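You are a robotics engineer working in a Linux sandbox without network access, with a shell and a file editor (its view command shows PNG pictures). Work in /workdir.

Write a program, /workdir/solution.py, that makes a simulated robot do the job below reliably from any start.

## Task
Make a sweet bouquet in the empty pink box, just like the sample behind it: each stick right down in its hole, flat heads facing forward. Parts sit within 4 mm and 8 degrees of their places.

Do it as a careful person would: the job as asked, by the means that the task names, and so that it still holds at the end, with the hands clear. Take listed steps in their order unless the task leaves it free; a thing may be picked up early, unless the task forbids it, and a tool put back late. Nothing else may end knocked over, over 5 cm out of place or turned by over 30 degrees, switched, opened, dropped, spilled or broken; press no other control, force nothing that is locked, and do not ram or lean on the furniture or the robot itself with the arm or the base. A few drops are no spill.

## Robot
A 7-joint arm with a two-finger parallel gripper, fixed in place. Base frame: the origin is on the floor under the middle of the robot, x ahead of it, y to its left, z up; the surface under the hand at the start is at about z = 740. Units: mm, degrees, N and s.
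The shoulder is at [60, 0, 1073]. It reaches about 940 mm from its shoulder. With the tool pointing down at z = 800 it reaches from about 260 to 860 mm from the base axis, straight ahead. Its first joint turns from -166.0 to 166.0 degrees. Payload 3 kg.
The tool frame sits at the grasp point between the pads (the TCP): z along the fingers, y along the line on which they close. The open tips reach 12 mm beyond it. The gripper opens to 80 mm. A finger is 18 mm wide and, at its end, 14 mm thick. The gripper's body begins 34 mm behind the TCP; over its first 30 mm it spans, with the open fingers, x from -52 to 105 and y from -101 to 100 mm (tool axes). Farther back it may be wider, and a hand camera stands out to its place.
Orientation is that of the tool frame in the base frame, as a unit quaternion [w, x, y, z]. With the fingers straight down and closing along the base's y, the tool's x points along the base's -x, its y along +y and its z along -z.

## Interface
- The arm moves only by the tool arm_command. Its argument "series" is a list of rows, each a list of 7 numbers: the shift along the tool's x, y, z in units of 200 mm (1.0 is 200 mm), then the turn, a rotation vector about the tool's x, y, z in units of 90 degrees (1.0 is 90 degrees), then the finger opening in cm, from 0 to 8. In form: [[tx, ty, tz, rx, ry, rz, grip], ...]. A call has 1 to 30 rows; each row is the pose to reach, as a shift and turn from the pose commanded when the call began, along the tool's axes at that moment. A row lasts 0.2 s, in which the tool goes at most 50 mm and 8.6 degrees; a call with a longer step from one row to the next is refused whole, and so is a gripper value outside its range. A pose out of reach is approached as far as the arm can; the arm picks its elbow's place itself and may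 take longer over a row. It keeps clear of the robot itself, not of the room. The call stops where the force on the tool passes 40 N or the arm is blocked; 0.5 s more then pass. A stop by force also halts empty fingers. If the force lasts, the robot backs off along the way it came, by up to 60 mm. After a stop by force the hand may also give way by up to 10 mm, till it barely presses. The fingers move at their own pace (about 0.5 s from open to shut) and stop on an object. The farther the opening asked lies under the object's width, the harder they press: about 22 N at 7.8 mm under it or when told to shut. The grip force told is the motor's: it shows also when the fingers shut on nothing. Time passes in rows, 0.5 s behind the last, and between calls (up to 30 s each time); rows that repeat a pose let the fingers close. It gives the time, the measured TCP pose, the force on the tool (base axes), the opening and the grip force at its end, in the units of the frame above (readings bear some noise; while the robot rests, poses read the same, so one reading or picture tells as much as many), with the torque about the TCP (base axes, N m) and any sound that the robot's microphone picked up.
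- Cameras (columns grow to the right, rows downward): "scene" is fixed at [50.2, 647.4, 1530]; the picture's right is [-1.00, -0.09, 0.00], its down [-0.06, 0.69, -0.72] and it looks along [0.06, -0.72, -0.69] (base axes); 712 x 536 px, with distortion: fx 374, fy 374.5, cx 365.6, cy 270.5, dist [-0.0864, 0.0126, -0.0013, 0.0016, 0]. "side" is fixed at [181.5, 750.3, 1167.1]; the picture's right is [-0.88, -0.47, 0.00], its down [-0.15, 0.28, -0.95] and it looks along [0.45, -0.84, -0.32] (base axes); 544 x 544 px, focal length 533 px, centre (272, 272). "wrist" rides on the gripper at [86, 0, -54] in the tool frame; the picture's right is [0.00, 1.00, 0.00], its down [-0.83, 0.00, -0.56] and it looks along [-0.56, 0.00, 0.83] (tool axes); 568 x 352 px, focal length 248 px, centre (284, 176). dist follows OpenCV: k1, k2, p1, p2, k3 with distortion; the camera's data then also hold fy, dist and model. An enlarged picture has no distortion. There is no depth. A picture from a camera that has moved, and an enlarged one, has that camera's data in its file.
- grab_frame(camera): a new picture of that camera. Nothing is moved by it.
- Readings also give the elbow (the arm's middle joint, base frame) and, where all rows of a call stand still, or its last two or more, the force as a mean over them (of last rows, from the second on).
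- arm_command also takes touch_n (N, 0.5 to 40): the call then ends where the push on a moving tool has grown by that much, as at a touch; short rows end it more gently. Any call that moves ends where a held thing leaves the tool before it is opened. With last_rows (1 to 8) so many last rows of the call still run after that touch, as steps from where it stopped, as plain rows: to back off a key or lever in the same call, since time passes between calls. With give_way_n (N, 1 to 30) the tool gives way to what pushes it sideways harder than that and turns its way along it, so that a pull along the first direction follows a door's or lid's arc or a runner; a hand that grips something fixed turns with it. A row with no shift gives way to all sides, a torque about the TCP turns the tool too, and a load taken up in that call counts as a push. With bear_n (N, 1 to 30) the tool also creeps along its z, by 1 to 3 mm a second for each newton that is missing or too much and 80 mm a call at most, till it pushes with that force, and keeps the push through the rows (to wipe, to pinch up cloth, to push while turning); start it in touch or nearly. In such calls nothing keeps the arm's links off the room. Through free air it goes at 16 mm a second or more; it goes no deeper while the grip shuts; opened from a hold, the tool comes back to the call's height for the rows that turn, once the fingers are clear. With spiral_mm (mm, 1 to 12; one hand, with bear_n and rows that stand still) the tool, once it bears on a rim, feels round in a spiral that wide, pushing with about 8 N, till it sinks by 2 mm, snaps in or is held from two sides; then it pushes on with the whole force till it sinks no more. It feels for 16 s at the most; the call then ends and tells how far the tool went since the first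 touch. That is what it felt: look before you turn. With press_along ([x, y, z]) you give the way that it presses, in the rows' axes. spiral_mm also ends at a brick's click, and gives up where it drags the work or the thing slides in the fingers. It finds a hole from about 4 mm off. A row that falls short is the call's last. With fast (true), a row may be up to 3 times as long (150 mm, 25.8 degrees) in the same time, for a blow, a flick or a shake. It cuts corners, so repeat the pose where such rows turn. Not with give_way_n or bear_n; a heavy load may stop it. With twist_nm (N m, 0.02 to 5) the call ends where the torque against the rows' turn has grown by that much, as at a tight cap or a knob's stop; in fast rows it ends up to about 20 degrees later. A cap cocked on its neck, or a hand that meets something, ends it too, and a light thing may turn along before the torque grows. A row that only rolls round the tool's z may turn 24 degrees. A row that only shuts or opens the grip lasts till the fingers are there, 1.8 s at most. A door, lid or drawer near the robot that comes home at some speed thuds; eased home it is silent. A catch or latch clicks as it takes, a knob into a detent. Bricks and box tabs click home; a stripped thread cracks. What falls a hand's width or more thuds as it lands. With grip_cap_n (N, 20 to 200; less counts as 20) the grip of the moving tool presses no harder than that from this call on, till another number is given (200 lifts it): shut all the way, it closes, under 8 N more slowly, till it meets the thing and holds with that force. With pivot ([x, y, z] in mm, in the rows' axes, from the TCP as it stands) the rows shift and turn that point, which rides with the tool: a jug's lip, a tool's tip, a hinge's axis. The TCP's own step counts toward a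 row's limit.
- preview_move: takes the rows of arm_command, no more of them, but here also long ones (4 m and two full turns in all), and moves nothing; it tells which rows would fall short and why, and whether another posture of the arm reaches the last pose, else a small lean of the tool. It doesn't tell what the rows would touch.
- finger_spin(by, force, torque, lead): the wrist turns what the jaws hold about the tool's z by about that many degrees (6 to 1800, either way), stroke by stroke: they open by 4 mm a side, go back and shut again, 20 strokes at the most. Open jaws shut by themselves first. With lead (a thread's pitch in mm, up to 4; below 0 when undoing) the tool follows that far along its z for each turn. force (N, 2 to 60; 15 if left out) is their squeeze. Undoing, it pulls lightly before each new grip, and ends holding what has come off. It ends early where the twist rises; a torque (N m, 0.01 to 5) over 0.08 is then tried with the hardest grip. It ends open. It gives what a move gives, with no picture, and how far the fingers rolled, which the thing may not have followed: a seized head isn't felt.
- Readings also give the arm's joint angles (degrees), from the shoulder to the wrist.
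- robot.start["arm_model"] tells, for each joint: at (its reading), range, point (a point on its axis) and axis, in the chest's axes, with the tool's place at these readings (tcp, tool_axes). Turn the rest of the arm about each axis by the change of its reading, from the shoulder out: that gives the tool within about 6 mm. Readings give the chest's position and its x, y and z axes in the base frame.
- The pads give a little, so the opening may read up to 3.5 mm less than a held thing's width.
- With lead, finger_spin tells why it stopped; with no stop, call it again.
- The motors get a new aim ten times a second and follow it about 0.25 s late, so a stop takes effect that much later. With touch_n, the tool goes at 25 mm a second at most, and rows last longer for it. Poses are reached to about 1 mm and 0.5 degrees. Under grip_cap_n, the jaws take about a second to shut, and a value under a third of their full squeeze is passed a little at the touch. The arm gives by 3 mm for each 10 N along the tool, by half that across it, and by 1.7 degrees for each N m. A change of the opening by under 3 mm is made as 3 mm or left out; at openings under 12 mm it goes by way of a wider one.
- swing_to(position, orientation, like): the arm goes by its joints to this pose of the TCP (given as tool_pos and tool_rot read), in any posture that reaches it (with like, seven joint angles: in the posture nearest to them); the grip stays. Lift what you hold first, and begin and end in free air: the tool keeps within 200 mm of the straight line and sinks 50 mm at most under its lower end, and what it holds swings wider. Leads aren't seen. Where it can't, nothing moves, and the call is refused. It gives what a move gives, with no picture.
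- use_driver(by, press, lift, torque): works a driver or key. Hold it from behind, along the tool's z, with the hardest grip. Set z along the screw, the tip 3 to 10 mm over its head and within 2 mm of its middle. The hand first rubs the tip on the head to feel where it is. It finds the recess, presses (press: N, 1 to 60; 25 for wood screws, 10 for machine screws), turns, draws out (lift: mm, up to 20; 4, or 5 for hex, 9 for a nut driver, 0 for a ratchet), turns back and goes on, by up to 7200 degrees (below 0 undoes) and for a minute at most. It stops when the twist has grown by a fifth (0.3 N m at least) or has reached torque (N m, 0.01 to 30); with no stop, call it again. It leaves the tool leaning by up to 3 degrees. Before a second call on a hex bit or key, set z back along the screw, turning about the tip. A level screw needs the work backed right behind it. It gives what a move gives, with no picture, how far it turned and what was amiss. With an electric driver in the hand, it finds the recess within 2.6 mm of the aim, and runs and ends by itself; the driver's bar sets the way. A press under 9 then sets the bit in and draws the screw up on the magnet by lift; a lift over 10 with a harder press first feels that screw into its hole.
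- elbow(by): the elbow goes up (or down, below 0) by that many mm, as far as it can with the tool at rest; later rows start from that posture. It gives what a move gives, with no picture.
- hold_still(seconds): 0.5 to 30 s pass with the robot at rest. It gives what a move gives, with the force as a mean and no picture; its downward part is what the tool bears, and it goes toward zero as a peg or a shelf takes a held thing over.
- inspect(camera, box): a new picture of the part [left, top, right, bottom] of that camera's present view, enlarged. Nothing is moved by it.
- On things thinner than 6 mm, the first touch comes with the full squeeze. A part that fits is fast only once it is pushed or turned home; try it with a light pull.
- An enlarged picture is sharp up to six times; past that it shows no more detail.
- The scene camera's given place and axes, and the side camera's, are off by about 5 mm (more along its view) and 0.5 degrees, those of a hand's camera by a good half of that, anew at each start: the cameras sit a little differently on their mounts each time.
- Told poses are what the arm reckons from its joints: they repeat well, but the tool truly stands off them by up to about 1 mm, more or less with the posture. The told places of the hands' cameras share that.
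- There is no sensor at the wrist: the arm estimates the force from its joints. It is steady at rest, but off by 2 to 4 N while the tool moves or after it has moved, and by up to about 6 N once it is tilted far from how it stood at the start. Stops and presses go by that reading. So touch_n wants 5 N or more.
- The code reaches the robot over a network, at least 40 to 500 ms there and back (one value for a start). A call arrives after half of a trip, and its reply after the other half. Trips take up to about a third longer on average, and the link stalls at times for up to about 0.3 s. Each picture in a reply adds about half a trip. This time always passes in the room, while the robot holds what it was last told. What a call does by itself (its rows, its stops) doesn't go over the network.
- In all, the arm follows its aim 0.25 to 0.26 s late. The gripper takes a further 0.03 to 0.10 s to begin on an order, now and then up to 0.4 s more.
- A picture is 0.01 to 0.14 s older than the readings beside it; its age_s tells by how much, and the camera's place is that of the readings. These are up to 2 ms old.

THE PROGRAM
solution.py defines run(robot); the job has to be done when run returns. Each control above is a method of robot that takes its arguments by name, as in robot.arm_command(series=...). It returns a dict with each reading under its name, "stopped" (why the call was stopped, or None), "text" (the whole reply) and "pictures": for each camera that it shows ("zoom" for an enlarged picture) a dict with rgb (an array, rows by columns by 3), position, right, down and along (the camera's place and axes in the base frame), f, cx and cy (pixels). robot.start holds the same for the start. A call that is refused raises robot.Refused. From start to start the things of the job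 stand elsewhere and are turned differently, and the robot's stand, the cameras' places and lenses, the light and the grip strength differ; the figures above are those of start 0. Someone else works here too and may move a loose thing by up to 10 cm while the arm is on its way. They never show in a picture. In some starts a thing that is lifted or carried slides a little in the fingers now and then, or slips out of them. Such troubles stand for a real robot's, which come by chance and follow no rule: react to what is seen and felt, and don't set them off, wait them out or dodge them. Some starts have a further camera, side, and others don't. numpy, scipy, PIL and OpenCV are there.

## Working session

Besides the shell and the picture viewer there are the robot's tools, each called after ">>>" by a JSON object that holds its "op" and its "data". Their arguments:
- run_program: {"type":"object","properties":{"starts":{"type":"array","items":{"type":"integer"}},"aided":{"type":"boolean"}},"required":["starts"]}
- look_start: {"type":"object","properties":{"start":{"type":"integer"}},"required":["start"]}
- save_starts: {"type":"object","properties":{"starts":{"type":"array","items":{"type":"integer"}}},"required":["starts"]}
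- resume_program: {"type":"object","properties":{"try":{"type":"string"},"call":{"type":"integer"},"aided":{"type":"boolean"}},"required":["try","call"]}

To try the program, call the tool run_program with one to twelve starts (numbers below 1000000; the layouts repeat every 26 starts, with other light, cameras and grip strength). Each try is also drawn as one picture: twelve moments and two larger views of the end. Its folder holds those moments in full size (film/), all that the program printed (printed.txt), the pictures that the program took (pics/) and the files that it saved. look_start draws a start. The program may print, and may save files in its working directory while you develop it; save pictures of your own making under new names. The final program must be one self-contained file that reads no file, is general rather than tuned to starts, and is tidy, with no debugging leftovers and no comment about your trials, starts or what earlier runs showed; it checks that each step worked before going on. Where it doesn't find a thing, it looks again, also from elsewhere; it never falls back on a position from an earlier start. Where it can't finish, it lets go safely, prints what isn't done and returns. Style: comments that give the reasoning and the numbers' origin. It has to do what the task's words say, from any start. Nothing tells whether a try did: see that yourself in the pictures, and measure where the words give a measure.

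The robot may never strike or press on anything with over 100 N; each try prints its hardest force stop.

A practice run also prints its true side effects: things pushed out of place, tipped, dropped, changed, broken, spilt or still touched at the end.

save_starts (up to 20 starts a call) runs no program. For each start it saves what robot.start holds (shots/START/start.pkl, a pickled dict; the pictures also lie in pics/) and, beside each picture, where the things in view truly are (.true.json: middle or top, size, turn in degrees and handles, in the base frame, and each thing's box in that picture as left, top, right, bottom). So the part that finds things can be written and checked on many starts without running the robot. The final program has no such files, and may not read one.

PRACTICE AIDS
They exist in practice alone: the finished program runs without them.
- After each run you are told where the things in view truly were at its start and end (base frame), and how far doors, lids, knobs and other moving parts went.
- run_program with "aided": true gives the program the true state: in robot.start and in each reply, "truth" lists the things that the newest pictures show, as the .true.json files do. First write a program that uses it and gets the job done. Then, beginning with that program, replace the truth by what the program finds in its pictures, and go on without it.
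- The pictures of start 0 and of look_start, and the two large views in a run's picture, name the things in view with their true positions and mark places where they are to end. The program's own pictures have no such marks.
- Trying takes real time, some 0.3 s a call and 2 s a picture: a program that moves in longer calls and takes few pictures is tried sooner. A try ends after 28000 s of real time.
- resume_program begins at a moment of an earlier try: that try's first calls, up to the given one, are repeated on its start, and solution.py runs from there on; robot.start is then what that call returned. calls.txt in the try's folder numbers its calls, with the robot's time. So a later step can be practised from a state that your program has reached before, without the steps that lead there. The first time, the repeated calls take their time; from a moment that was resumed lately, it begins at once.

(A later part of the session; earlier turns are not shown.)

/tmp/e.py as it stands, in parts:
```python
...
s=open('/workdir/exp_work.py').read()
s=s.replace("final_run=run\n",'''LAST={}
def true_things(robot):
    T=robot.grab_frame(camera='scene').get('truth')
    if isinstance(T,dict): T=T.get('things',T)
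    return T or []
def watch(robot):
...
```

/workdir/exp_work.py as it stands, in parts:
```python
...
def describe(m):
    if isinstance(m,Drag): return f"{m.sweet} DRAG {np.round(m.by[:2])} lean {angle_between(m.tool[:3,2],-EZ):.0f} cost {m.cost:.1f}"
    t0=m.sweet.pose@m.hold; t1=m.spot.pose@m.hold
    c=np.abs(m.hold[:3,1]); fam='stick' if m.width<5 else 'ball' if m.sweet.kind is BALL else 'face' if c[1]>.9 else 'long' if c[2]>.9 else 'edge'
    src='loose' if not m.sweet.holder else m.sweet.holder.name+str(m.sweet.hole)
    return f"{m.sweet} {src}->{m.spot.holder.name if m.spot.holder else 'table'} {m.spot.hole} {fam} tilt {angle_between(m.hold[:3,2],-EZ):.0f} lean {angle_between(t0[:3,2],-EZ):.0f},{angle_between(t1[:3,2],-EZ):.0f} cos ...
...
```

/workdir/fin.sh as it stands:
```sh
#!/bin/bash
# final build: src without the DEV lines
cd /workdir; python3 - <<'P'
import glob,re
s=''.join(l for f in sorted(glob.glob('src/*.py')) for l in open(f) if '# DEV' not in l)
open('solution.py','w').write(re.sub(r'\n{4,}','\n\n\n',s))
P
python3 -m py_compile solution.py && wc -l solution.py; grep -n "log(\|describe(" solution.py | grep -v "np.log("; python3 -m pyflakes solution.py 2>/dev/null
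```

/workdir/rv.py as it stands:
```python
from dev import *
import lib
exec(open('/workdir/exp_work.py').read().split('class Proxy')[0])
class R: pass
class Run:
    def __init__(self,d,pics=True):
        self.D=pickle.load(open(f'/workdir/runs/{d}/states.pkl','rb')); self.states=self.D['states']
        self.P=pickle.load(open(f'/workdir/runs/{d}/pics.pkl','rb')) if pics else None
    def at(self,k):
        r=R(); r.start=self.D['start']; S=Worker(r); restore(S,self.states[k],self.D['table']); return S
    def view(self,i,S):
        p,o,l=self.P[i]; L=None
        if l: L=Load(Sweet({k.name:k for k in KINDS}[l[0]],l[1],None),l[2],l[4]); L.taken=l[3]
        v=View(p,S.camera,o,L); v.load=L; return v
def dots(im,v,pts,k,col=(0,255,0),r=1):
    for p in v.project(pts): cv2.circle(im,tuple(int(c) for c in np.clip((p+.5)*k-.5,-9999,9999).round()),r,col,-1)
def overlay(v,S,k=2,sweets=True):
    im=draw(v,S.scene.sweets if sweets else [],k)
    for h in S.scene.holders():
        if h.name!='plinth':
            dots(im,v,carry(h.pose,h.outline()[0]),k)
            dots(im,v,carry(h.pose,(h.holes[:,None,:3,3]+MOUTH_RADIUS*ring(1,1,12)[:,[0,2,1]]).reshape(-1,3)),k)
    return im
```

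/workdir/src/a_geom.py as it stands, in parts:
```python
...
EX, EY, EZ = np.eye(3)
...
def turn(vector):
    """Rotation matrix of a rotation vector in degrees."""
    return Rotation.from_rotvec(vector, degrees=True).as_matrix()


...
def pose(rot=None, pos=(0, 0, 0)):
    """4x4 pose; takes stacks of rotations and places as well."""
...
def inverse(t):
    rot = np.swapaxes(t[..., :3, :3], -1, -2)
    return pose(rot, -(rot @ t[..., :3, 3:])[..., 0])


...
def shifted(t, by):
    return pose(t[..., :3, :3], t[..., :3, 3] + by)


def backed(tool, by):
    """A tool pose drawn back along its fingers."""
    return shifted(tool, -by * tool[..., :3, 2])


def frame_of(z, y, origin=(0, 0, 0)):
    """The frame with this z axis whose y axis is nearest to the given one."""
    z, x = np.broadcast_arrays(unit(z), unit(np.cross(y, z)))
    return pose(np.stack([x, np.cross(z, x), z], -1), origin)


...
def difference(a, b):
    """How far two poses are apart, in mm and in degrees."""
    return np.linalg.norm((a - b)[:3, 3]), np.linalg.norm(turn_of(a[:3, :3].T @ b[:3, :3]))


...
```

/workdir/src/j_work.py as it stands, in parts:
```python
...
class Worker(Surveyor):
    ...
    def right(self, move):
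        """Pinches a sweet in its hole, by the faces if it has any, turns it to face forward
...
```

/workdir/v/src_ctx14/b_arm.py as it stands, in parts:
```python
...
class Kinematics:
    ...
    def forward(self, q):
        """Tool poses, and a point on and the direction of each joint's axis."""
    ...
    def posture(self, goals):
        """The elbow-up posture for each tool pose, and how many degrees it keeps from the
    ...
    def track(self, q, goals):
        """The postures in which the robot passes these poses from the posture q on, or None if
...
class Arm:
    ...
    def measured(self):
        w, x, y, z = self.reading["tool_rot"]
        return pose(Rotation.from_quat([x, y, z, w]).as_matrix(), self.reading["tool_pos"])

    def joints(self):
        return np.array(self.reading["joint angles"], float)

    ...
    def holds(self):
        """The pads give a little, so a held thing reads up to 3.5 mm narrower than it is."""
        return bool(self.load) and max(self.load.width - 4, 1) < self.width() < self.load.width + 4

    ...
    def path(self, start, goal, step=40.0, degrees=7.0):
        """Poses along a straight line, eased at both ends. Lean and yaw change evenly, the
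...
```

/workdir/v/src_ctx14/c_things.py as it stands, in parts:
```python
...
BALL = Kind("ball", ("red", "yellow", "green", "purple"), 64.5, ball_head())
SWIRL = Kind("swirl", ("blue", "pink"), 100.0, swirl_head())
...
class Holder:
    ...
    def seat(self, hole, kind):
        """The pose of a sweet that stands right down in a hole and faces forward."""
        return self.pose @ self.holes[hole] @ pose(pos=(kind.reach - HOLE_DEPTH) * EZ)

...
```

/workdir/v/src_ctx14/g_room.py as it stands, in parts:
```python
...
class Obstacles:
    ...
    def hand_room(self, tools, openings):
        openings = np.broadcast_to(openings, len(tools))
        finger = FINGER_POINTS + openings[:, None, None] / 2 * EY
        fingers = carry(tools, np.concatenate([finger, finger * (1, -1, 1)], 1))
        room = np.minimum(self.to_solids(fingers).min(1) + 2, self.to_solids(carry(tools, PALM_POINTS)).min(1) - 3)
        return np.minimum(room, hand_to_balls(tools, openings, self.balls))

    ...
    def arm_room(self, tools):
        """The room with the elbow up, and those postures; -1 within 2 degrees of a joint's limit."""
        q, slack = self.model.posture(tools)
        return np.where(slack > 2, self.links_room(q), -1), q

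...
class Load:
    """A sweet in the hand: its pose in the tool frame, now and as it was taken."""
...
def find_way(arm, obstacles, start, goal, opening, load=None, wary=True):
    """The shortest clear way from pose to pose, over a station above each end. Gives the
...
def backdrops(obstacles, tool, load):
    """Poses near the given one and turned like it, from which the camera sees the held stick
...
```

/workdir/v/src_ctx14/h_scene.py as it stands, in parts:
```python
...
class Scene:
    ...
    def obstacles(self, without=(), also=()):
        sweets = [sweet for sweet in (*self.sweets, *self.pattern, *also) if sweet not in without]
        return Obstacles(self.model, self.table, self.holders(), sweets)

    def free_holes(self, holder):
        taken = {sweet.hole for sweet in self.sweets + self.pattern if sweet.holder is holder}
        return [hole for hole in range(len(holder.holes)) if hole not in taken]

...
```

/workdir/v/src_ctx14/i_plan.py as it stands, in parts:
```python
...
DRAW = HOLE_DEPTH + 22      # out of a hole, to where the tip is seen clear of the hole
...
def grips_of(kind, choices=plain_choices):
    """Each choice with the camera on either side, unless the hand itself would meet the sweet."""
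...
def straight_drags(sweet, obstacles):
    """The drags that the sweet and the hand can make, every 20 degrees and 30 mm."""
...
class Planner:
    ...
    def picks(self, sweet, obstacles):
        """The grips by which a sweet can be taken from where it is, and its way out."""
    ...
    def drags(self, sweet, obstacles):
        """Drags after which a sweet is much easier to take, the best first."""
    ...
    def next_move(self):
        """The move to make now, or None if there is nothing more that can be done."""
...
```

```bash
cd /workdir; echo true >> fin.sh; head -8 dev.py; cat > t218.py <<'P'
from rv import *
import time
r=Run('044_start218',False)
R183={'stopped': None,'tool_pos': [402.6, 237.1, 866.8], 'tool_rot': [0.327, -0.477, 0.792, 0.197],'gripper_width': 25.5,'joint angles': [81.9, 1.5, -48.3, 155.3, 129.4, 27.0, -152.8]}
R185={'stopped': None,'tool_pos': [401.6, 237.0, 1000.3], 'tool_rot': [0.33, -0.476, 0.791, 0.198],'gripper_width': 25.5,'joint angles': [97.7, -36.1, -57.6, 149.5, 127.2, -13.1, -160.1]}
def at(RD):
    S=r.at(6); sc=S.scene; m=S.planner.next_move(); print(describe(m),m.spot.pose[:3,3])
    S.arm.reading=RD; S.arm.aim=S.arm.measured(); S.arm.opening=0
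    hold=m.hold
    S.arm.load=Load(m.sweet,inverse(hold),m.width); sc.sweets.remove(m.sweet)
    print('stick dir',(S.arm.aim@S.arm.load.grip)[:3,2])
    return S
if __name__=='__main__':
  for RD in (R183,R185):
    S=at(RD); print(S.arm.model.low,S.arm.model.high); print('nominal',S.arm.model.posture(S.arm.aim[None]),S.arm.joints())
    t=time.time(); m=S.planner.next_move(); print(m and describe(m),time.time()-t)
P
python3 t218.py
```

```text
import glob,pickle,sys,time
src=''.join(open(f).read() for f in sorted(glob.glob('/workdir/src/*.py')))
import os
if not os.environ.get('DEV_NOBUILD'): open('/workdir/lib.py','w').write(src)
from lib import *
import lib
np.set_printoptions(precision=1,suppress=True,linewidth=170)
def mont(ims,n,fn='v/a.png',scale=1):
yellow ball loose->stand 0 ball tilt 75 lean 17,75 cost 16.1 [ 542.8 -208.9  811.1]
stick dir [-0.8 -0.5 -0.4]
[-164.  -99. -164.    6. -164.  -33. -209.] [164.  99. 164. 174. 164. 179. 119.]
nominal (array([[  26. ,    1.2,    7.4,  155.1,  129.6,   26. , -154. ]]), array([18.9])) [  81.9    1.5  -48.3  155.3  129.4   27.  -152.8]
yellow ball loose->stand 6 ball tilt 75 lean 17,75 cost 11.5 2.973675489425659
yellow ball loose->stand 0 ball tilt 75 lean 17,75 cost 16.1 [ 542.8 -208.9  811.1]
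stick dir [-0.8 -0.5 -0.4]
[-164.  -99. -164.    6. -164.  -33. -209.] [164.  99. 164. 174. 164. 179. 119.]
nominal (array([[  44.6,  -24.2,   -6.1,  161.8,   90.7,   14.2, -109.2]]), array([12.2])) [  97.7  -36.1  -57.6  149.5  127.2  -13.1 -160.1]
None 16.555433750152588
```

```bash
cd /workdir; cat > t218.py <<'P'
from rv import *
import time
r=Run('044_start218',False)
R183={'stopped': None,'tool_pos': [402.6, 237.1, 866.8], 'tool_rot': [0.327, -0.477, 0.792, 0.197],'gripper_width': 25.5,'joint angles': [81.9, 1.5, -48.3, 155.3, 129.4, 27.0, -152.8]}
R185={'stopped': None,'tool_pos': [401.6, 237.0, 1000.3], 'tool_rot': [0.33, -0.476, 0.791, 0.198],'gripper_width': 25.5,'joint angles': [97.7, -36.1, -57.6, 149.5, 127.2, -13.1, -160.1]}
def at(RD):
    S=r.at(6); sc=S.scene; s=[s for s in sc.sweets if not s.holder][0]
    S.arm.reading=RD; S.arm.aim=S.arm.measured(); S.arm.opening=0
    S.arm.load=Load(s,inverse(S.arm.aim)@pose(pos=backed(S.arm.aim,-5)[:3,3]),27.2); sc.sweets.remove(s)
    return S
if __name__=='__main__':
    S=at(R183); sc=S.scene; arm=S.arm; ob=sc.obstacles(); L=arm.load
    for st in sc.stands:
        for h in sc.free_holes(st):
            goal=shifted(pose(pos=st.seat(h,BALL)[:3,3]),DRAW*EZ)@inverse(L.grip)
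            q,sl=arm.model.posture(goal[None]); w=find_way(arm,ob,arm.aim,goal,27,L)
            tools=arm.path(arm.aim,goal,step=20,degrees=6); tr=arm.model.track(arm.joints(),tools)
            print(h,goal[:3,3],q,sl,'way',w and len(w),'track',None if tr is None else tr[-1],ob.hand_room(goal[None],27),ob.arm_room(goal[None])[0])
            print('   backdrops',(backdrops(ob,goal,L)[:9:3]-goal)[:,:3,3].tolist())
P
python3 t218.py
```

```text
0 [ 541.2 -212.   866.7] [[ -45.    21.7   10.1  125.7   53.2   54.5 -137.9]] [48.3] way 2 track [  19.4   39.3  -60.1  123.1   79.6   82.6 -148.6] [6.2] [25.]
   backdrops [[-200.0, 0.0, 0.0], [-120.0, 200.0, 0.0]]
1 [ 540.9 -286.   866.7] [[ -50.7   27.6    9.3  115.8   46.4   60.  -136.5]] [58.2] way 2 track [   7.7   45.4  -57.9  112.7   77.6   88.8 -149.3] [5.8] [25.]
   backdrops [[-160.0, 160.0, 0.0]]
2 [ 540.6 -360.   866.7] [[ -55.1   34.8    8.4  103.4   40.9   66.4 -134.8]] [64.2] way 1 track [  -4.1   51.7  -55.5  100.    76.5   94.5 -148.7] [-16.] [-43.8]
   backdrops []
3 [ 602.9 -212.2  866.7] [[ -42.    28.2   11.   115.6   51.7   54.2 -132.2]] [58.4] way 2 track [  17.    45.1  -57.   112.9   83.2   84.3 -142.9] [6.9] [25.]
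   backdrops []
7 [ 664.3 -286.5  866.7] [[ -43.5   41.3   10.2   93.4   44.1   61.4 -124.9]] [57.7] way 1 track [   3.    56.4  -53.1   90.5   84.8   90.5 -136.4] [-25.] [10.4]
   backdrops []
6 [522.  156.8 866.7] [[  -0.6   10.5   15.4  143.3  101.5   29.7 -142.7]] [30.7] way None track [  68.7   16.9  -54.6  144.4  105.9   44.  -138.3] [25.] [25.]
   backdrops [[-120.0, 0.0, 0.0], [-120.0, 80.0, 0.0], [-40.0, 160.00000000000003, 0.0]]
8 [516.5 304.7 866.7] [[   6.    19.7   28.5  130.9  119.9   15.  -148.5]] [43.1] way 3 track [  77.5   22.8  -44.3  134.9  118.7   34.4 -131.1] [20.8] [25.]
   backdrops [[-40.0, 0.0, 0.0], [-80.0, 40.0, 0.0], [-120.0, 40.0, 0.0]]
```

```bash
cd /workdir; python3 - <<'P'
import json,glob,numpy as np
calls=[l.split() for l in open('runs/043_start219/calls.txt')]
pc=[c for c in calls if len(c)>3 and c[3] in('grab_frame','inspect')]
F=sorted(glob.glob('runs/043_start219/pics/*.json')); F=[f for f in F if '/000_' not in f]
print(len(pc),len(F))
for c,f in zip(pc,F):
    j=json.load(open(f)); p=np.array(j['position']); a=np.array(j['along']); t=p+a*(760-p[2])/min(a[2],-.1)
    if np.linalg.norm(t[:2]-(870,210))<130 or np.linalg.norm(p[:2]-(870,210))<130: print(c[0],c[1],f.split('/')[-1],p.round(),t.round())
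P
cat > t219.py <<'P'
from rv import *
import time
r=Run('044_start219',False)
S=r.at(26); sc=S.scene; s=[s for s in sc.sweets if not s.holder][0]
s.pose=frame_of((-0.156,0.988,0),EZ,(875.2,240.8,s.pose[2,3]))
ob=sc.obstacles([s]); print('picks',S.planner.picks(s,ob)[0].costs[:5]); D=straight_drags(s,ob); print(len(D)); D=S.planner.drags(s,ob); print([describe(d) for d in D[:5]])
t=time.time(); m=S.planner.next_move(); print(m and describe(m),time.time()-t)
P
python3 t219.py
```

```text
184 184
33 47.6 040_wrist.json [ 824.   99. 1170.] [794. 130. 760.]
64 151.2 081_zoom.json [865. 241. 990.] [854. 183. 760.]
66 154.9 083_zoom.json [848.  85. 974.] [863. 200. 760.]
69 164.5 087_zoom.json [821. 246. 980.] [900. 140. 760.]
71 170.9 089_zoom.json [856.  67. 980.] [890. 196. 760.]
179 435.7 212_wrist.json [701.  55. 947.] [896. 250. 760.]
181 437.3 214_wrist.json [700.  56. 947.] [895. 250. 760.]
186 448.4 219_wrist.json [658.  14. 895.] [797. 154. 760.]
226 559.0 263_wrist.json [ 786.  222. 1001.] [668. 345. 760.]
245 614.9 284_wrist.json [781. 227. 867.] [876. 177. 760.]
265 668.4 305_wrist.json [934. 266. 911.] [902. 247. 760.]
269 673.8 310_wrist.json [ 878.  263. 1170.] [838. 210. 760.]
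271 679.8 312_wrist.json [ 749.  197. 1149.] [867. 276. 760.]
273 682.7 314_wrist.json [ 872.  169. 1166.] [848. 263. 760.]
281 725.5 323_wrist.json [928. 275. 915.] [926. 231. 760.]
289 739.1 331_zoom.json [824. 275. 973.] [869. 190. 760.]
291 743.6 333_zoom.json [865.  96. 975.] [877. 212. 760.]
294 758.8 337_wrist.json [930. 272. 908.] [898. 254. 760.]
300 769.3 343_zoom.json [807. 269. 975.] [851. 184. 760.]
302 773.8 345_zoom.json [847.  92. 976.] [860. 209. 760.]
304 786.7 347_wrist.json [938. 239. 909.] [901. 239. 760.]
310 798.1 354_zoom.json [806. 270. 974.] [850. 184. 760.]
312 802.6 356_zoom.json [846.  91. 974.] [860. 208. 760.]
314 815.0 358_wrist.json [940. 239. 909.] [902. 239. 760.]
320 826.6 364_zoom.json [808. 269. 974.] [851. 184. 760.]
322 830.9 366_zoom.json [847.  92. 974.] [860. 208. 760.]
324 844.2 369_wrist.json [941. 238. 909.] [903. 239. 760.]
330 855.5 375_zoom.json [810. 270. 974.] [853. 184. 760.]
332 859.9 377_zoom.json [848.  92. 974.] [861. 207. 760.]
334 874.0 379_wrist.json [933. 272. 909.] [900. 254. 760.]
340 884.5 385_zoom.json [810. 271. 974.] [854. 186. 760.]
342 889.1 388_zoom.json [849.  93. 975.] [862. 209. 760.]
344 903.0 390_wrist.json [932. 272. 908.] [900. 254. 760.]
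350 913.7 396_zoom.json [811. 270. 974.] [855. 184. 760.]
352 918.4 398_zoom.json [850.  92. 974.] [862. 209. 760.]
409 1071.6 458_wrist.json [643.  -2. 792.] [859. 215. 901.]
412 1082.8 461_wrist.json [686.  34. 969.] [782. 136. 760.]
438 1143.9 488_wrist.json [658. 155. 935.] [938. 137. 760.]
445 1156.4 495_wrist.json [705. 186. 921.] [965. 173. 760.]
448 1169.2 499_wrist.json [772. 244. 965.] [865. 148. 760.]
487 1268.4 539_wrist.json [646. 314. 971.] [779. 275. 760.]
660 1613.5 717_wrist.json [ 820.   91. 1169.] [802. 134. 760.]
picks []
32
['orange toffee DRAG [-138.  116.] lean 20 cost 34.3', 'orange toffee DRAG [-60. 104.] lean 20 cost 43.0', 'orange toffee DRAG [-69.  58.] lean 20 cost 44.5', 'orange toffee DRAG [-92.  77.] lean 20 cost 45.0', 'orange toffee DRAG [-115.   96.] lean 20 cost 45.5']
orange toffee DRAG [-138.  116.] lean 20 cost 34.3 2.1550559997558594
```

```bash
cd /workdir; sed -n 281,324p runs/043_start219/calls.txt | tr '\n' ';'; python3 - <<'P'
import cv2,numpy as np
d='runs/043_start219/pics/'
ims=[cv2.imread(d+n+'.png') for n in ('323_wrist','331_zoom','337_wrist','343_zoom','347_wrist','354_zoom')]
cv2.imwrite('v/a219.png',np.vstack([np.hstack(ims[:2]),np.hstack(ims[2:4]),np.hstack(ims[4:])]))
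P
cat > solution.py <<'P'
def run(robot):
    print({k: v for k, v in robot.start.items() if k not in ("pictures", "text", "arm_model", "truth", "chest position", "chest axes")})
P
```

```text
281 725.5 s grab_frame;282 726.9 s arm_command;283 730.9 s arm_command;284 733.1 s arm_command;285 734.5 s arm_command;286 736.3 s arm_command;287 738.1 s arm_command;288 739.0 s elbow;289 739.1 s inspect;290 743.5 s arm_command;291 743.6 s inspect;292 757.6 s arm_command;293 758.7 s elbow;294 758.8 s grab_frame;295 760.1 s arm_command;296 763.8 s arm_command;297 765.1 s arm_command;298 767.0 s arm_command;299 769.1 s arm_command;300 769.3 s inspect;301 773.7 s arm_command;302 773.8 s inspect;303 786.6 s arm_command;304 786.7 s grab_frame;305 788.1 s arm_command;306 791.7 s arm_command;307 793.1 s arm_command;308 795.0 s arm_command;309 797.9 s arm_command;310 798.1 s inspect;311 802.5 s arm_command;312 802.6 s inspect;313 814.8 s arm_command;314 815.0 s grab_frame;315 816.3 s arm_command;316 820.1 s arm_command;317 821.6 s arm_command;318 823.4 s arm_command;319 826.5 s arm_command;320 826.6 s inspect;321 830.8 s arm_command;322 830.9 s inspect;323 844.0 s arm_command;324 844.2 s grab_frame;
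```

View /workdir/v/a219.png

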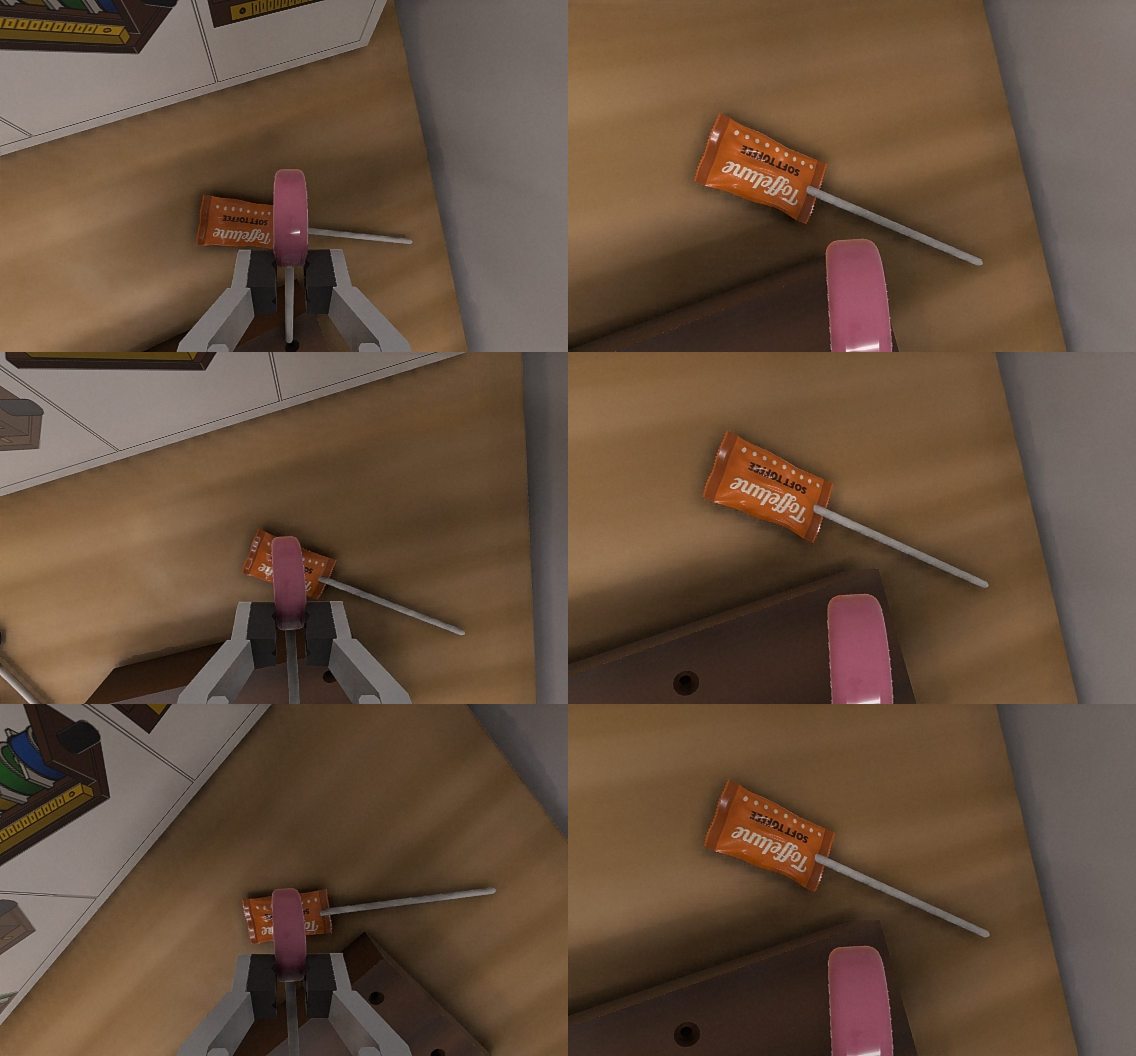

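>>> {"op": "resume_program", "data": {"try": "043_start219", "call": 297}}

```text
start 219: the program ran to its end; ended at 765 s after 0 calls; force stops 0; side effects: sb swirl14 is still touched; picture: runs/048_start219/film.png
truly, at the start (base frame, mm): bouquet box middle [550.0, 359.0, 762.0], turned 63.0 degrees; ball lollipop middle [244.0, 581.0, 785.0], turned -44.0 degrees; ball lollipop middle [351.0, 478.0, 785.0], turned -44.0 degrees; swirl lollipop middle [288.0, 625.0, 806.0], turned -44.0 degrees; bow pick middle [341.0, 574.0, 774.0], turned -44.0 degrees; swirl lollipop middle [394.0, 523.0, 806.0], turned -44.0 degrees; toffee pick middle [331.0, 668.0, 831.0], turned -44.0 degrees; star pick middle [384.0, 616.0, 828.0], turned -44.0 degrees; toffee pick middle [491.0, 557.0, 747.0], turned -174.0 degrees; ball lollipop middle [637.0, 201.0, 785.0], turned -45.0 degrees; ball lollipop middle [689.0, 149.0, 785.0], turned -45.0 degrees; ball lollipop middle [662.0, 35.0, 753.0], turned -55.0 degrees; swirl lollipop middle [637.0, 308.0, 746.0], turned 149.0 degrees; swirl lollipop middle [895.0, 162.0, 753.0], turned -46.0 degrees; star pick middle [725.0, 287.0, 828.0], turned -45.0 degrees; toffee pick middle [881.0, 176.0, 747.0], turned -175.0 degrees
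truly, at the end (base frame, mm): bouquet box middle [550.0, 359.0, 762.0], turned 63.0 degrees; ball lollipop middle [581.0, 389.0, 793.0], turned -116.0 degrees; ball lollipop middle [529.0, 282.0, 792.0], turned -122.0 degrees; swirl lollipop middle [288.0, 624.0, 806.0], turned -44.0 degrees; bow pick middle [341.0, 574.0, 774.0], turned -44.0 degrees; swirl lollipop middle [350.0, 479.0, 806.0], turned -44.0 degrees; toffee pick middle [331.0, 668.0, 831.0], turned -44.0 degrees; star pick middle [384.0, 616.0, 828.0], turned -44.0 degrees; toffee pick middle [496.0, 530.0, 747.0], turned -174.0 degrees; ball lollipop middle [564.0, 354.0, 794.0], turned -110.0 degrees; ball lollipop middle [600.0, 423.0, 792.0], turned -127.0 degrees; ball lollipop middle [546.0, 316.0, 793.0], turned 76.0 degrees; swirl lollipop middle [682.0, 387.0, 746.0], turned 149.0 degrees; swirl lollipop middle [854.0, 227.0, 786.0], turned 23.0 degrees; star pick middle [246.0, 582.0, 828.0], turned 76.0 degrees; toffee pick middle [879.0, 184.0, 747.0], turned -173.0 degrees
{'stopped': "stopped in row 4: the force on the tool changed by as much as was asked; the commanded pose now lies on the row's line, as far along as the tool got", 'time': 765.1, 'tool_pos': [876.3, 240.3, 796.1], 'tool_rot': [-0.044, 0.951, 0.258, 0.167], 'contact_force': [0.7, 0.3, -1.7], 'ft_torque': [0.11, 0.13, 0.22], 'gripper_width': 10.9, 'grasp_force': 21.0, 'joint angles': [6.7, 74.9, 18.9, 46.6, -17.0, 41.3, -190.6], 'elbow': [379.9, 64.1, 1080.2], "joints allow a turn about the tool's z of": [330.0, -20.0], 'stopped in row 4': "the force on the tool changed by as much as was asked; the commanded pose now lies on the row's line, as far along as the tool got"}
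```

```bash
cd /workdir; sed -n 243,281p runs/043_start219/calls.txt | tr '\n' ';'; ls runs/043_start219/pics | grep png | awk -F_ '$1>=284 && $1<=460' | tr '\n' ' '; python3 - <<'P'
import cv2,numpy as np,glob,json
d='runs/043_start219/pics/'
F=[f for f in sorted(glob.glob(d+'*.png')) if 284<=int(f.split('/')[-1][:3])<=318][:8]
ims=[cv2.putText(cv2.imread(f),f.split('/')[-1],(5,20),0,0.6,(0,0,255),2) for f in F]
for f in F: j=json.load(open(f[:-3]+'json')); print(f[-14:],j['position'],j['along'])
while len(ims)%2: ims.append(ims[0]*0)
cv2.imwrite('v/a219.png',np.vstack([np.hstack(ims[i:i+2]) for i in range(0,len(ims),2)]))
P
```

```text
243 613.4 s arm_command;244 614.8 s elbow;245 614.9 s grab_frame;246 616.2 s arm_command;247 621.2 s arm_command;248 622.2 s arm_command;249 624.1 s arm_command;250 628.7 s arm_command;251 630.3 s arm_command;252 630.4 s grab_frame;253 631.8 s arm_command;254 631.9 s grab_frame;255 633.5 s arm_command;256 639.9 s arm_command;257 641.4 s arm_command;258 642.5 s arm_command;259 642.6 s grab_frame;260 653.1 s arm_command;261 656.4 s arm_command;262 663.0 s arm_command;263 667.0 s arm_command;264 668.3 s elbow;265 668.4 s grab_frame;266 670.7 s arm_command;267 672.5 s arm_command;268 673.6 s elbow;269 673.8 s grab_frame;270 679.6 s arm_command;271 679.8 s grab_frame;272 682.6 s arm_command;273 682.7 s grab_frame;274 706.5 s arm_command;275 706.6 s inspect;276 709.0 s arm_command;277 709.2 s inspect;278 712.0 s arm_command;279 712.1 s inspect;280 725.4 s arm_command;281 725.5 s grab_frame;284_wrist.png 291_wrist.png 293_wrist.png 299_wrist.png 305_wrist.png 310_wrist.png 312_wrist.png 314_wrist.png 316_zoom.png 318_zoom.png 321_zoom.png 323_wrist.png 331_zoom.png 333_zoom.png 337_wrist.png 343_zoom.png 345_zoom.png 347_wrist.png 354_zoom.png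 356_zoom.png 358_wrist.png 364_zoom.png 366_zoom.png 369_wrist.png 375_zoom.png 377_zoom.png 379_wrist.png 385_zoom.png 388_zoom.png 390_wrist.png 396_zoom.png 398_zoom.png 403_wrist.png 406_wrist.png 408_wrist.png 411_wrist.png 413_zoom.png 415_zoom.png 417_zoom.png 419_zoom.png 421_zoom.png 425_wrist.png 432_wrist.png 435_wrist.png 440_wrist.png 443_wrist.png 452_wrist.png 458_wrist.png /284_wrist.png [781.1, 227.0, 866.7] [0.6288, -0.3282, -0.7049]
/291_wrist.png [471.3, 559.0, 985.8] [-0.5647, 0.1481, -0.8119]
/293_wrist.png [471.5, 558.8, 986.2] [-0.5645, 0.1484, -0.812]
/299_wrist.png [480.9, 554.3, 935.8] [-0.5654, 0.152, -0.8107]
/305_wrist.png [934.2, 265.6, 910.6] [-0.2066, -0.1229, -0.9707]
/310_wrist.png [878.4, 263.1, 1169.8] [-0.0972, -0.1277, -0.9871]
/312_wrist.png [749.4, 197.4, 1149.4] [0.2834, 0.1894, -0.9401]
/314_wrist.png [871.5, 169.4, 1166.0] [-0.0562, 0.2253, -0.9726]
```

View /workdir/v/a219.png

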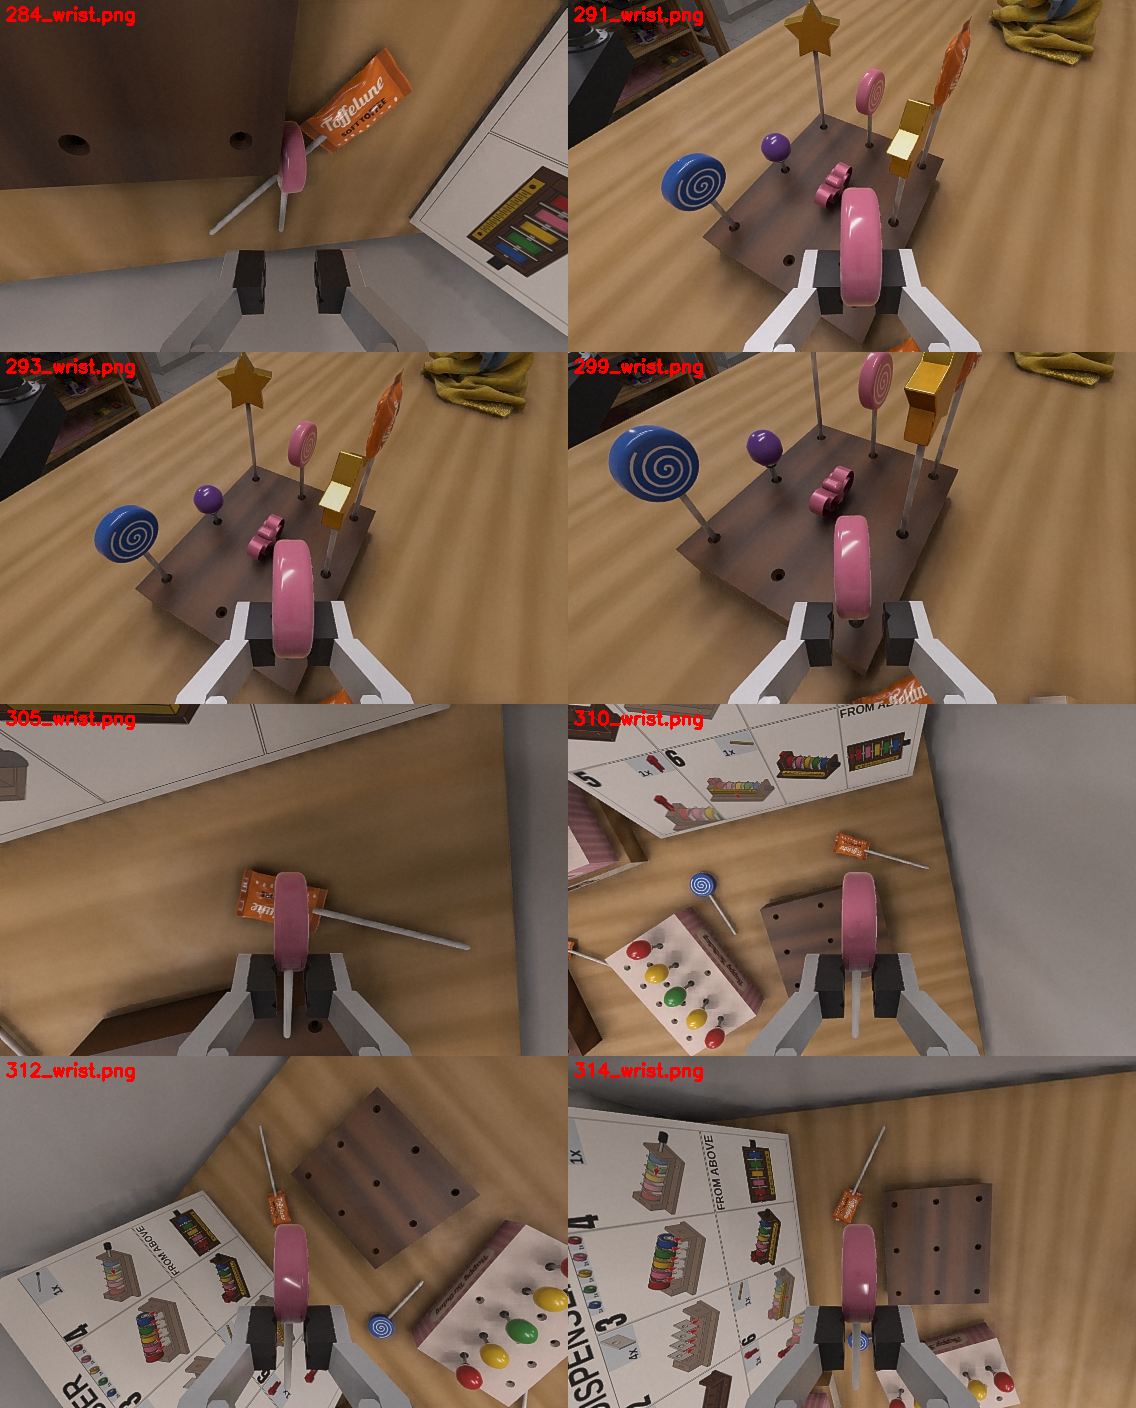

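>>> {"op": "resume_program", "data": {"try": "043_start219", "call": 258}}

```text
start 219: the program ran to its end; ended at 643 s after 0 calls; force stops 0; side effects: none; picture: runs/049_start219/film.png
truly, at the start (base frame, mm): bouquet box middle [550.0, 359.0, 762.0], turned 63.0 degrees; ball lollipop middle [244.0, 581.0, 785.0], turned -44.0 degrees; ball lollipop middle [351.0, 478.0, 785.0], turned -44.0 degrees; swirl lollipop middle [288.0, 625.0, 806.0], turned -44.0 degrees; bow pick middle [341.0, 574.0, 774.0], turned -44.0 degrees; swirl lollipop middle [394.0, 523.0, 806.0], turned -44.0 degrees; toffee pick middle [331.0, 668.0, 831.0], turned -44.0 degrees; star pick middle [384.0, 616.0, 828.0], turned -44.0 degrees; toffee pick middle [491.0, 557.0, 747.0], turned -174.0 degrees; ball lollipop middle [637.0, 201.0, 785.0], turned -45.0 degrees; ball lollipop middle [689.0, 149.0, 785.0], turned -45.0 degrees; ball lollipop middle [662.0, 35.0, 753.0], turned -55.0 degrees; swirl lollipop middle [637.0, 308.0, 746.0], turned 149.0 degrees; swirl lollipop middle [895.0, 162.0, 753.0], turned -46.0 degrees; star pick middle [725.0, 287.0, 828.0], turned -45.0 degrees; toffee pick middle [881.0, 176.0, 747.0], turned -175.0 degrees
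truly, at the end (base frame, mm): bouquet box middle [550.0, 359.0, 762.0], turned 63.0 degrees; ball lollipop middle [581.0, 389.0, 793.0], turned -116.0 degrees; ball lollipop middle [529.0, 282.0, 792.0], turned -122.0 degrees; swirl lollipop middle [288.0, 624.0, 806.0], turned -44.0 degrees; bow pick middle [341.0, 574.0, 774.0], turned -44.0 degrees; swirl lollipop middle [350.0, 479.0, 806.0], turned -44.0 degrees; toffee pick middle [331.0, 668.0, 831.0], turned -44.0 degrees; star pick middle [384.0, 616.0, 828.0], turned -44.0 degrees; toffee pick middle [496.0, 530.0, 747.0], turned -174.0 degrees; ball lollipop middle [564.0, 354.0, 794.0], turned -110.0 degrees; ball lollipop middle [600.0, 423.0, 792.0], turned -127.0 degrees; ball lollipop middle [546.0, 316.0, 793.0], turned 76.0 degrees; swirl lollipop middle [436.0, 566.0, 806.0], turned -14.0 degrees; star pick middle [246.0, 582.0, 828.0], turned 76.0 degrees; toffee pick middle [898.0, 187.0, 747.0], turned -165.0 degrees; stick rack middle [341.0, 574.0, 758.0], turned -44.0 degrees
{'stopped': None, 'time': 642.5, 'tool_pos': [460.1, 560.5, 836.6], 'tool_rot': [-0.569, 0.103, 0.812, 0.075], 'contact_force': [-1.1, 3.9, -2.5], 'ft_torque': [-0.18, 0.12, 0.66], 'gripper_width': 19.9, 'grasp_force': 0.0, 'joint angles': [29.6, 87.6, 35.5, 27.8, 21.8, 108.1, 59.7], 'elbow': [312.9, 199.1, 1019.2], 'out of reach, approached as far as the arm can': 'row 3 (row 3: the arm is stretched; short by 12.0 mm and 0.0 degrees)', "joints allow a turn about the tool's z of": [60.0, -270.0]}
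```

```bash
cd /workdir; cat > t219.py <<'P'
from rv import *
r=Run('044_start219',False)
S=r.at(12); sc=S.scene; arm=S.arm
arm.reading={'stopped': None,'tool_pos': [460.1, 560.5, 836.6], 'tool_rot': [-0.569, 0.103, 0.812, 0.075],'gripper_width': 19.9,'joint angles': [29.6, 87.6, 35.5, 27.8, 21.8, 108.1, 59.7]}
T=arm.measured(); M=arm.model
print(difference(M.forward(arm.joints()[None])[0][0],T))
for by in (-20,0,20,42): 
    q,sl=M.posture(backed(T,by)[None]); print(by,q,sl,M.forward(q)[1][0,3])
print(M.forward(arm.joints()[None])[1][0])
for c in r.D['calls'][277:296]:
    print(c[0],c[2].get('tool_pos'),c[2].get('joint angles'),[v for k,v in c[2].items() if k.startswith('out of')])
P
python3 t219.py
```

```text
(np.float64(0.3686537855752135), np.float64(0.08376162245423077))
-20 [[ 36.3  76.4  10.1  43.3  45.2 105.   50.5]] [11.8] [ 314.4  204.8 1068.4]
0 [[ 35.7  86.   12.4  25.6  43.8 111.5  56.3]] [-1.4] [ 310.2  201.8 1014.9]
20 [[ 34.1  94.4  24.3  10.6  32.9 116.5  61.7]] [-1.] [297.  201.7 973.8]
42 [[ 32.9  93.5  21.3  10.7  34.9 118.1  61.4]] [-1.] [304.7 193.9 977. ]
[[  60.     0.  1073. ]
 [  60.     0.  1073. ]
 [ 334.5  155.9 1086.2]
 [ 313.4  199.  1019.2]
 [ 614.6  441.   948.7]
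 [ 614.6  441.   948.7]
 [ 551.2  536.3  870.7]]
arm_command [350.4, 478.0, 954.2] [66.9, 10.6, -8.3, 123.5, 2.0, 46.3, 101.9] []
arm_command [862.4, 178.6, 829.4] [18.9, 63.2, -10.1, 59.6, 9.9, 44.1, 48.2] []
grab_frame None None []
arm_command [861.7, 178.8, 827.9] [18.9, 63.0, -10.1, 60.2, 9.9, 43.6, 48.2] []
arm_command [875.5, 179.8, 769.8] [17.4, 76.0, -9.9, 44.6, 9.4, 46.1, 49.5] []
arm_command [875.5, 179.9, 769.7] [17.4, 76.0, -9.9, 44.6, 9.4, 46.0, 49.5] []
arm_command [875.8, 178.9, 821.9] [18.0, 68.5, -10.2, 50.7, 9.2, 47.5, 49.0] []
arm_command [754.6, 115.9, 878.2] [52.8, 46.8, -42.6, 103.9, -65.9, 29.1, -24.7] []
arm_command [734.2, 105.9, 888.1] [58.0, 46.4, -45.2, 108.0, -75.4, 36.1, -40.6] []
grab_frame None None []
arm_command [734.2, 105.5, 887.8] [58.1, 46.7, -45.3, 107.9, -75.4, 36.5, -40.6] []
grab_frame None None []
arm_command [734.5, 104.8, 872.5] [57.3, 48.4, -44.6, 107.2, -75.4, 35.9, -39.1] []
arm_command [733.7, 105.4, 835.6] [56.9, 53.6, -44.0, 105.1, -74.4, 34.7, -36.2] []
arm_command [733.7, 105.4, 835.5] [56.9, 53.6, -44.0, 105.1, -74.4, 34.7, -36.2] []
arm_command [694.5, 146.1, 856.1] [63.3, 47.4, -43.4, 111.1, -73.0, 39.7, -37.0] []
grab_frame None None []
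grab_frame None None []
arm_command [694.4, 146.2, 856.1] [63.3, 47.4, -43.4, 111.1, -73.0, 39.7, -37.0] []
```

```bash
cd /workdir; cat > t219b.py <<'P'
exec(open('t219.py').read().split("print(difference")[0])
st=min(sc.stands,key=lambda s:np.linalg.norm(s.pose[:2,3]-(341,574)))
h=min(range(9),key=lambda h:np.linalg.norm(st.seat(h,SWIRL)[:2,3]-(436,566))); print(st.seat(h,SWIRL)[:3,3])
s=[s for s in r.at(11).scene.sweets if not s.holder and s.colour=='pink'][0]
G=grips_of(SWIRL,tight_choices); best=[]
for spin in range(0,360,30):
    seat=st.seat(h,SWIRL)@pose(turn(spin*EZ)); TT=seat@G.holds
    for i in np.flatnonzero((np.abs(TT[:,:3,:3]-T[:3,:3]).max((1,2))<0.03)&(np.linalg.norm(TT[:,:3,3]-backed(T,-18)[:3,3],axis=1)<6)):
        print(spin,i,G.holds[i,:3,3],TT[i,:3,3])
        for by in (0,20,40,60): print('    ',by,*M.posture(backed(TT[i],by)[None]))
rng=np.random.default_rng(0); P=shifted(backed(T,42),rng.normal(0,1.5,(300,3))); q,sl=M.posture(P); print((sl>2).mean(),q[sl>2][:5],sl[sl>2][:5])
P
python3 t219b.py
```

```text
[437.1 566.6 846.5]
30 1704 [  1.9   0.  -15.3] [438.9 566.2 831.2]
     0 [[ 36.5  75.8  10.   44.2  45.2 104.8  50.6]] [13.]
     20 [[ 36.1  84.   10.8  28.7  45.  110.9  55.4]] [1.1]
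     40 [[ 32.7  88.1  22.5  21.8  33.7 112.9  59. ]] [-1.]
     60 [[ 33.3  93.3  20.8  10.9  35.4 118.1  61.6]] [-1.]
30 1710 [  7.5   0.  -13.3] [444.4 564.8 833.3]
     0 [[ 36.3  77.2  10.1  41.3  45.1 106.1  51.4]] [9.3]
     20 [[ 34.4  86.7  17.9  24.5  38.6 111.5  57.7]] [-1.]
     40 [[ 27.7  77.4  25.   42.5  30.  105.   54.5]] [-1.]
     60 [[ 32.9  93.5  21.6  10.4  34.5 118.6  61.8]] [-1.]
210 3685 [ -1.9   0.  -15.3] [438.9 566.2 831.2]
     0 [[ 36.5  75.8  10.   44.2  45.2 104.8  50.6]] [13.]
     20 [[ 36.1  84.   10.8  28.7  45.  110.9  55.4]] [1.1]
     40 [[ 32.7  88.1  22.5  21.8  33.7 112.9  59. ]] [-1.]
     60 [[ 33.3  93.3  20.8  10.9  35.4 118.1  61.6]] [-1.]
210 3691 [ -7.5   0.  -13.3] [444.4 564.8 833.3]
     0 [[ 36.3  77.2  10.1  41.3  45.1 106.1  51.4]] [9.3]
     20 [[ 34.4  86.7  17.9  24.5  38.6 111.5  57.7]] [-1.]
     40 [[ 27.7  77.4  25.   42.5  30.  105.   54.5]] [-1.]
     60 [[ 32.9  93.5  21.6  10.4  34.5 118.6  61.8]] [-1.]
0.0 [] []
```

```bash
cd /workdir
python3 - <<'P'
import json,glob,numpy as np,cv2
calls=[l.split() for l in open('runs/043_start219/calls.txt')]
F=sorted(glob.glob('runs/043_start219/pics/*.json')); F=iter([f for f in F if '/000_' not in f]); t0=0; line=''
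for c in calls:
    t=float(c[1]); 
    if c[3] in('grab_frame','inspect'):
        f=next(F); j=json.load(open(f))
        if int(c[0])>505 and int(c[0])<640: print(line,'|',c[0],f.split('/')[-1][:-5],np.round(j['position']))
        line=''
    else: line+=f' {t-t0:.1f}'+('e' if c[3]=='elbow' else '')
    t0=t
P
```

```text
 2.5 | 507 560_zoom [ 591.  340. 1141.]
 2.4 | 509 562_zoom [ 636.  431. 1123.]
 8.5 0.8 | 512 565_wrist [ 391.  602. 1009.]
 1.4 5.2 1.0 1.9 1.8 3.4 | 519 572_wrist [398. 240. 997.]
 1.6 | 521 574_wrist [438. 240. 997.]
 1.6 6.4 1.0 1.8 | 526 579_wrist [ 437.  240. 1002.]
 4.9 3.5 | 529 582_wrist [ 447.  551. 1003.]
 1.4 5.2 1.2 1.8 3.7 | 535 589_wrist [369. 181. 969.]
 1.6 | 537 591_wrist [409. 180. 967.]
 1.5 6.3 1.0 1.9 | 542 596_wrist [408. 178. 974.]
 9.7 1.7 1.0 | 546 600_wrist [421. 655. 885.]
 1.4 5.0 1.5 1.8 3.8 | 552 606_wrist [ 642.  298. 1008.]
 2.0 | 554 608_wrist [683. 297. 886.]
 1.5 3.2 1.5 1.2 2.0 | 560 614_wrist [ 642.  298. 1005.]
 2.0 | 562 616_wrist [683. 298. 885.]
 1.3 6.4 1.5 1.8 | 567 621_wrist [698. 289. 888.]
 2.7 | 569 623_zoom [ 545.  247. 1122.]
 2.2 | 571 626_zoom [ 590.  339. 1141.]
 2.5 | 573 628_zoom [ 635.  430. 1124.]
 5.4 3.3 | 576 631_wrist [ 273.  666. 1001.]
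 1.4 5.2 1.0 1.9 1.7 6.6 1.0 | 584 639_wrist [ 455.  432. 1019.]
 1.6 | 586 641_wrist [ 534.  433. 1019.]
 1.3 5.3 1.8 2.4 1.8 2.0 | 593 648_wrist [ 535.  434. 1024.]
 1.5 | 595 650_wrist [ 534.  433. 1025.]
 1.4 5.0 1.0 1.2 1.7 1.7 1.8 10.2 1.6 1.0 | 606 661_wrist [540. 590. 884.]
 1.4 5.0 1.5 1.8 6.8 1.2 1.6e | 614 670_wrist [415. 486. 951.]
 2.0 | 616 672_wrist [415. 366. 950.]
 1.4 6.4 1.3 1.9 | 621 677_wrist [366. 400. 896.]
 1.3 3.9 | 624 680_wrist [ 475.  310. 1022.]
 1.3 5.2 1.1 1.2 1.6 1.3 1.8 2.7 3.5 | 634 690_wrist [ 550.  360. 1170.]
 2.2 | 636 692_wrist [ 416.  494. 1170.]
 2.3 | 638 694_wrist [ 282.  629. 1171.]
```

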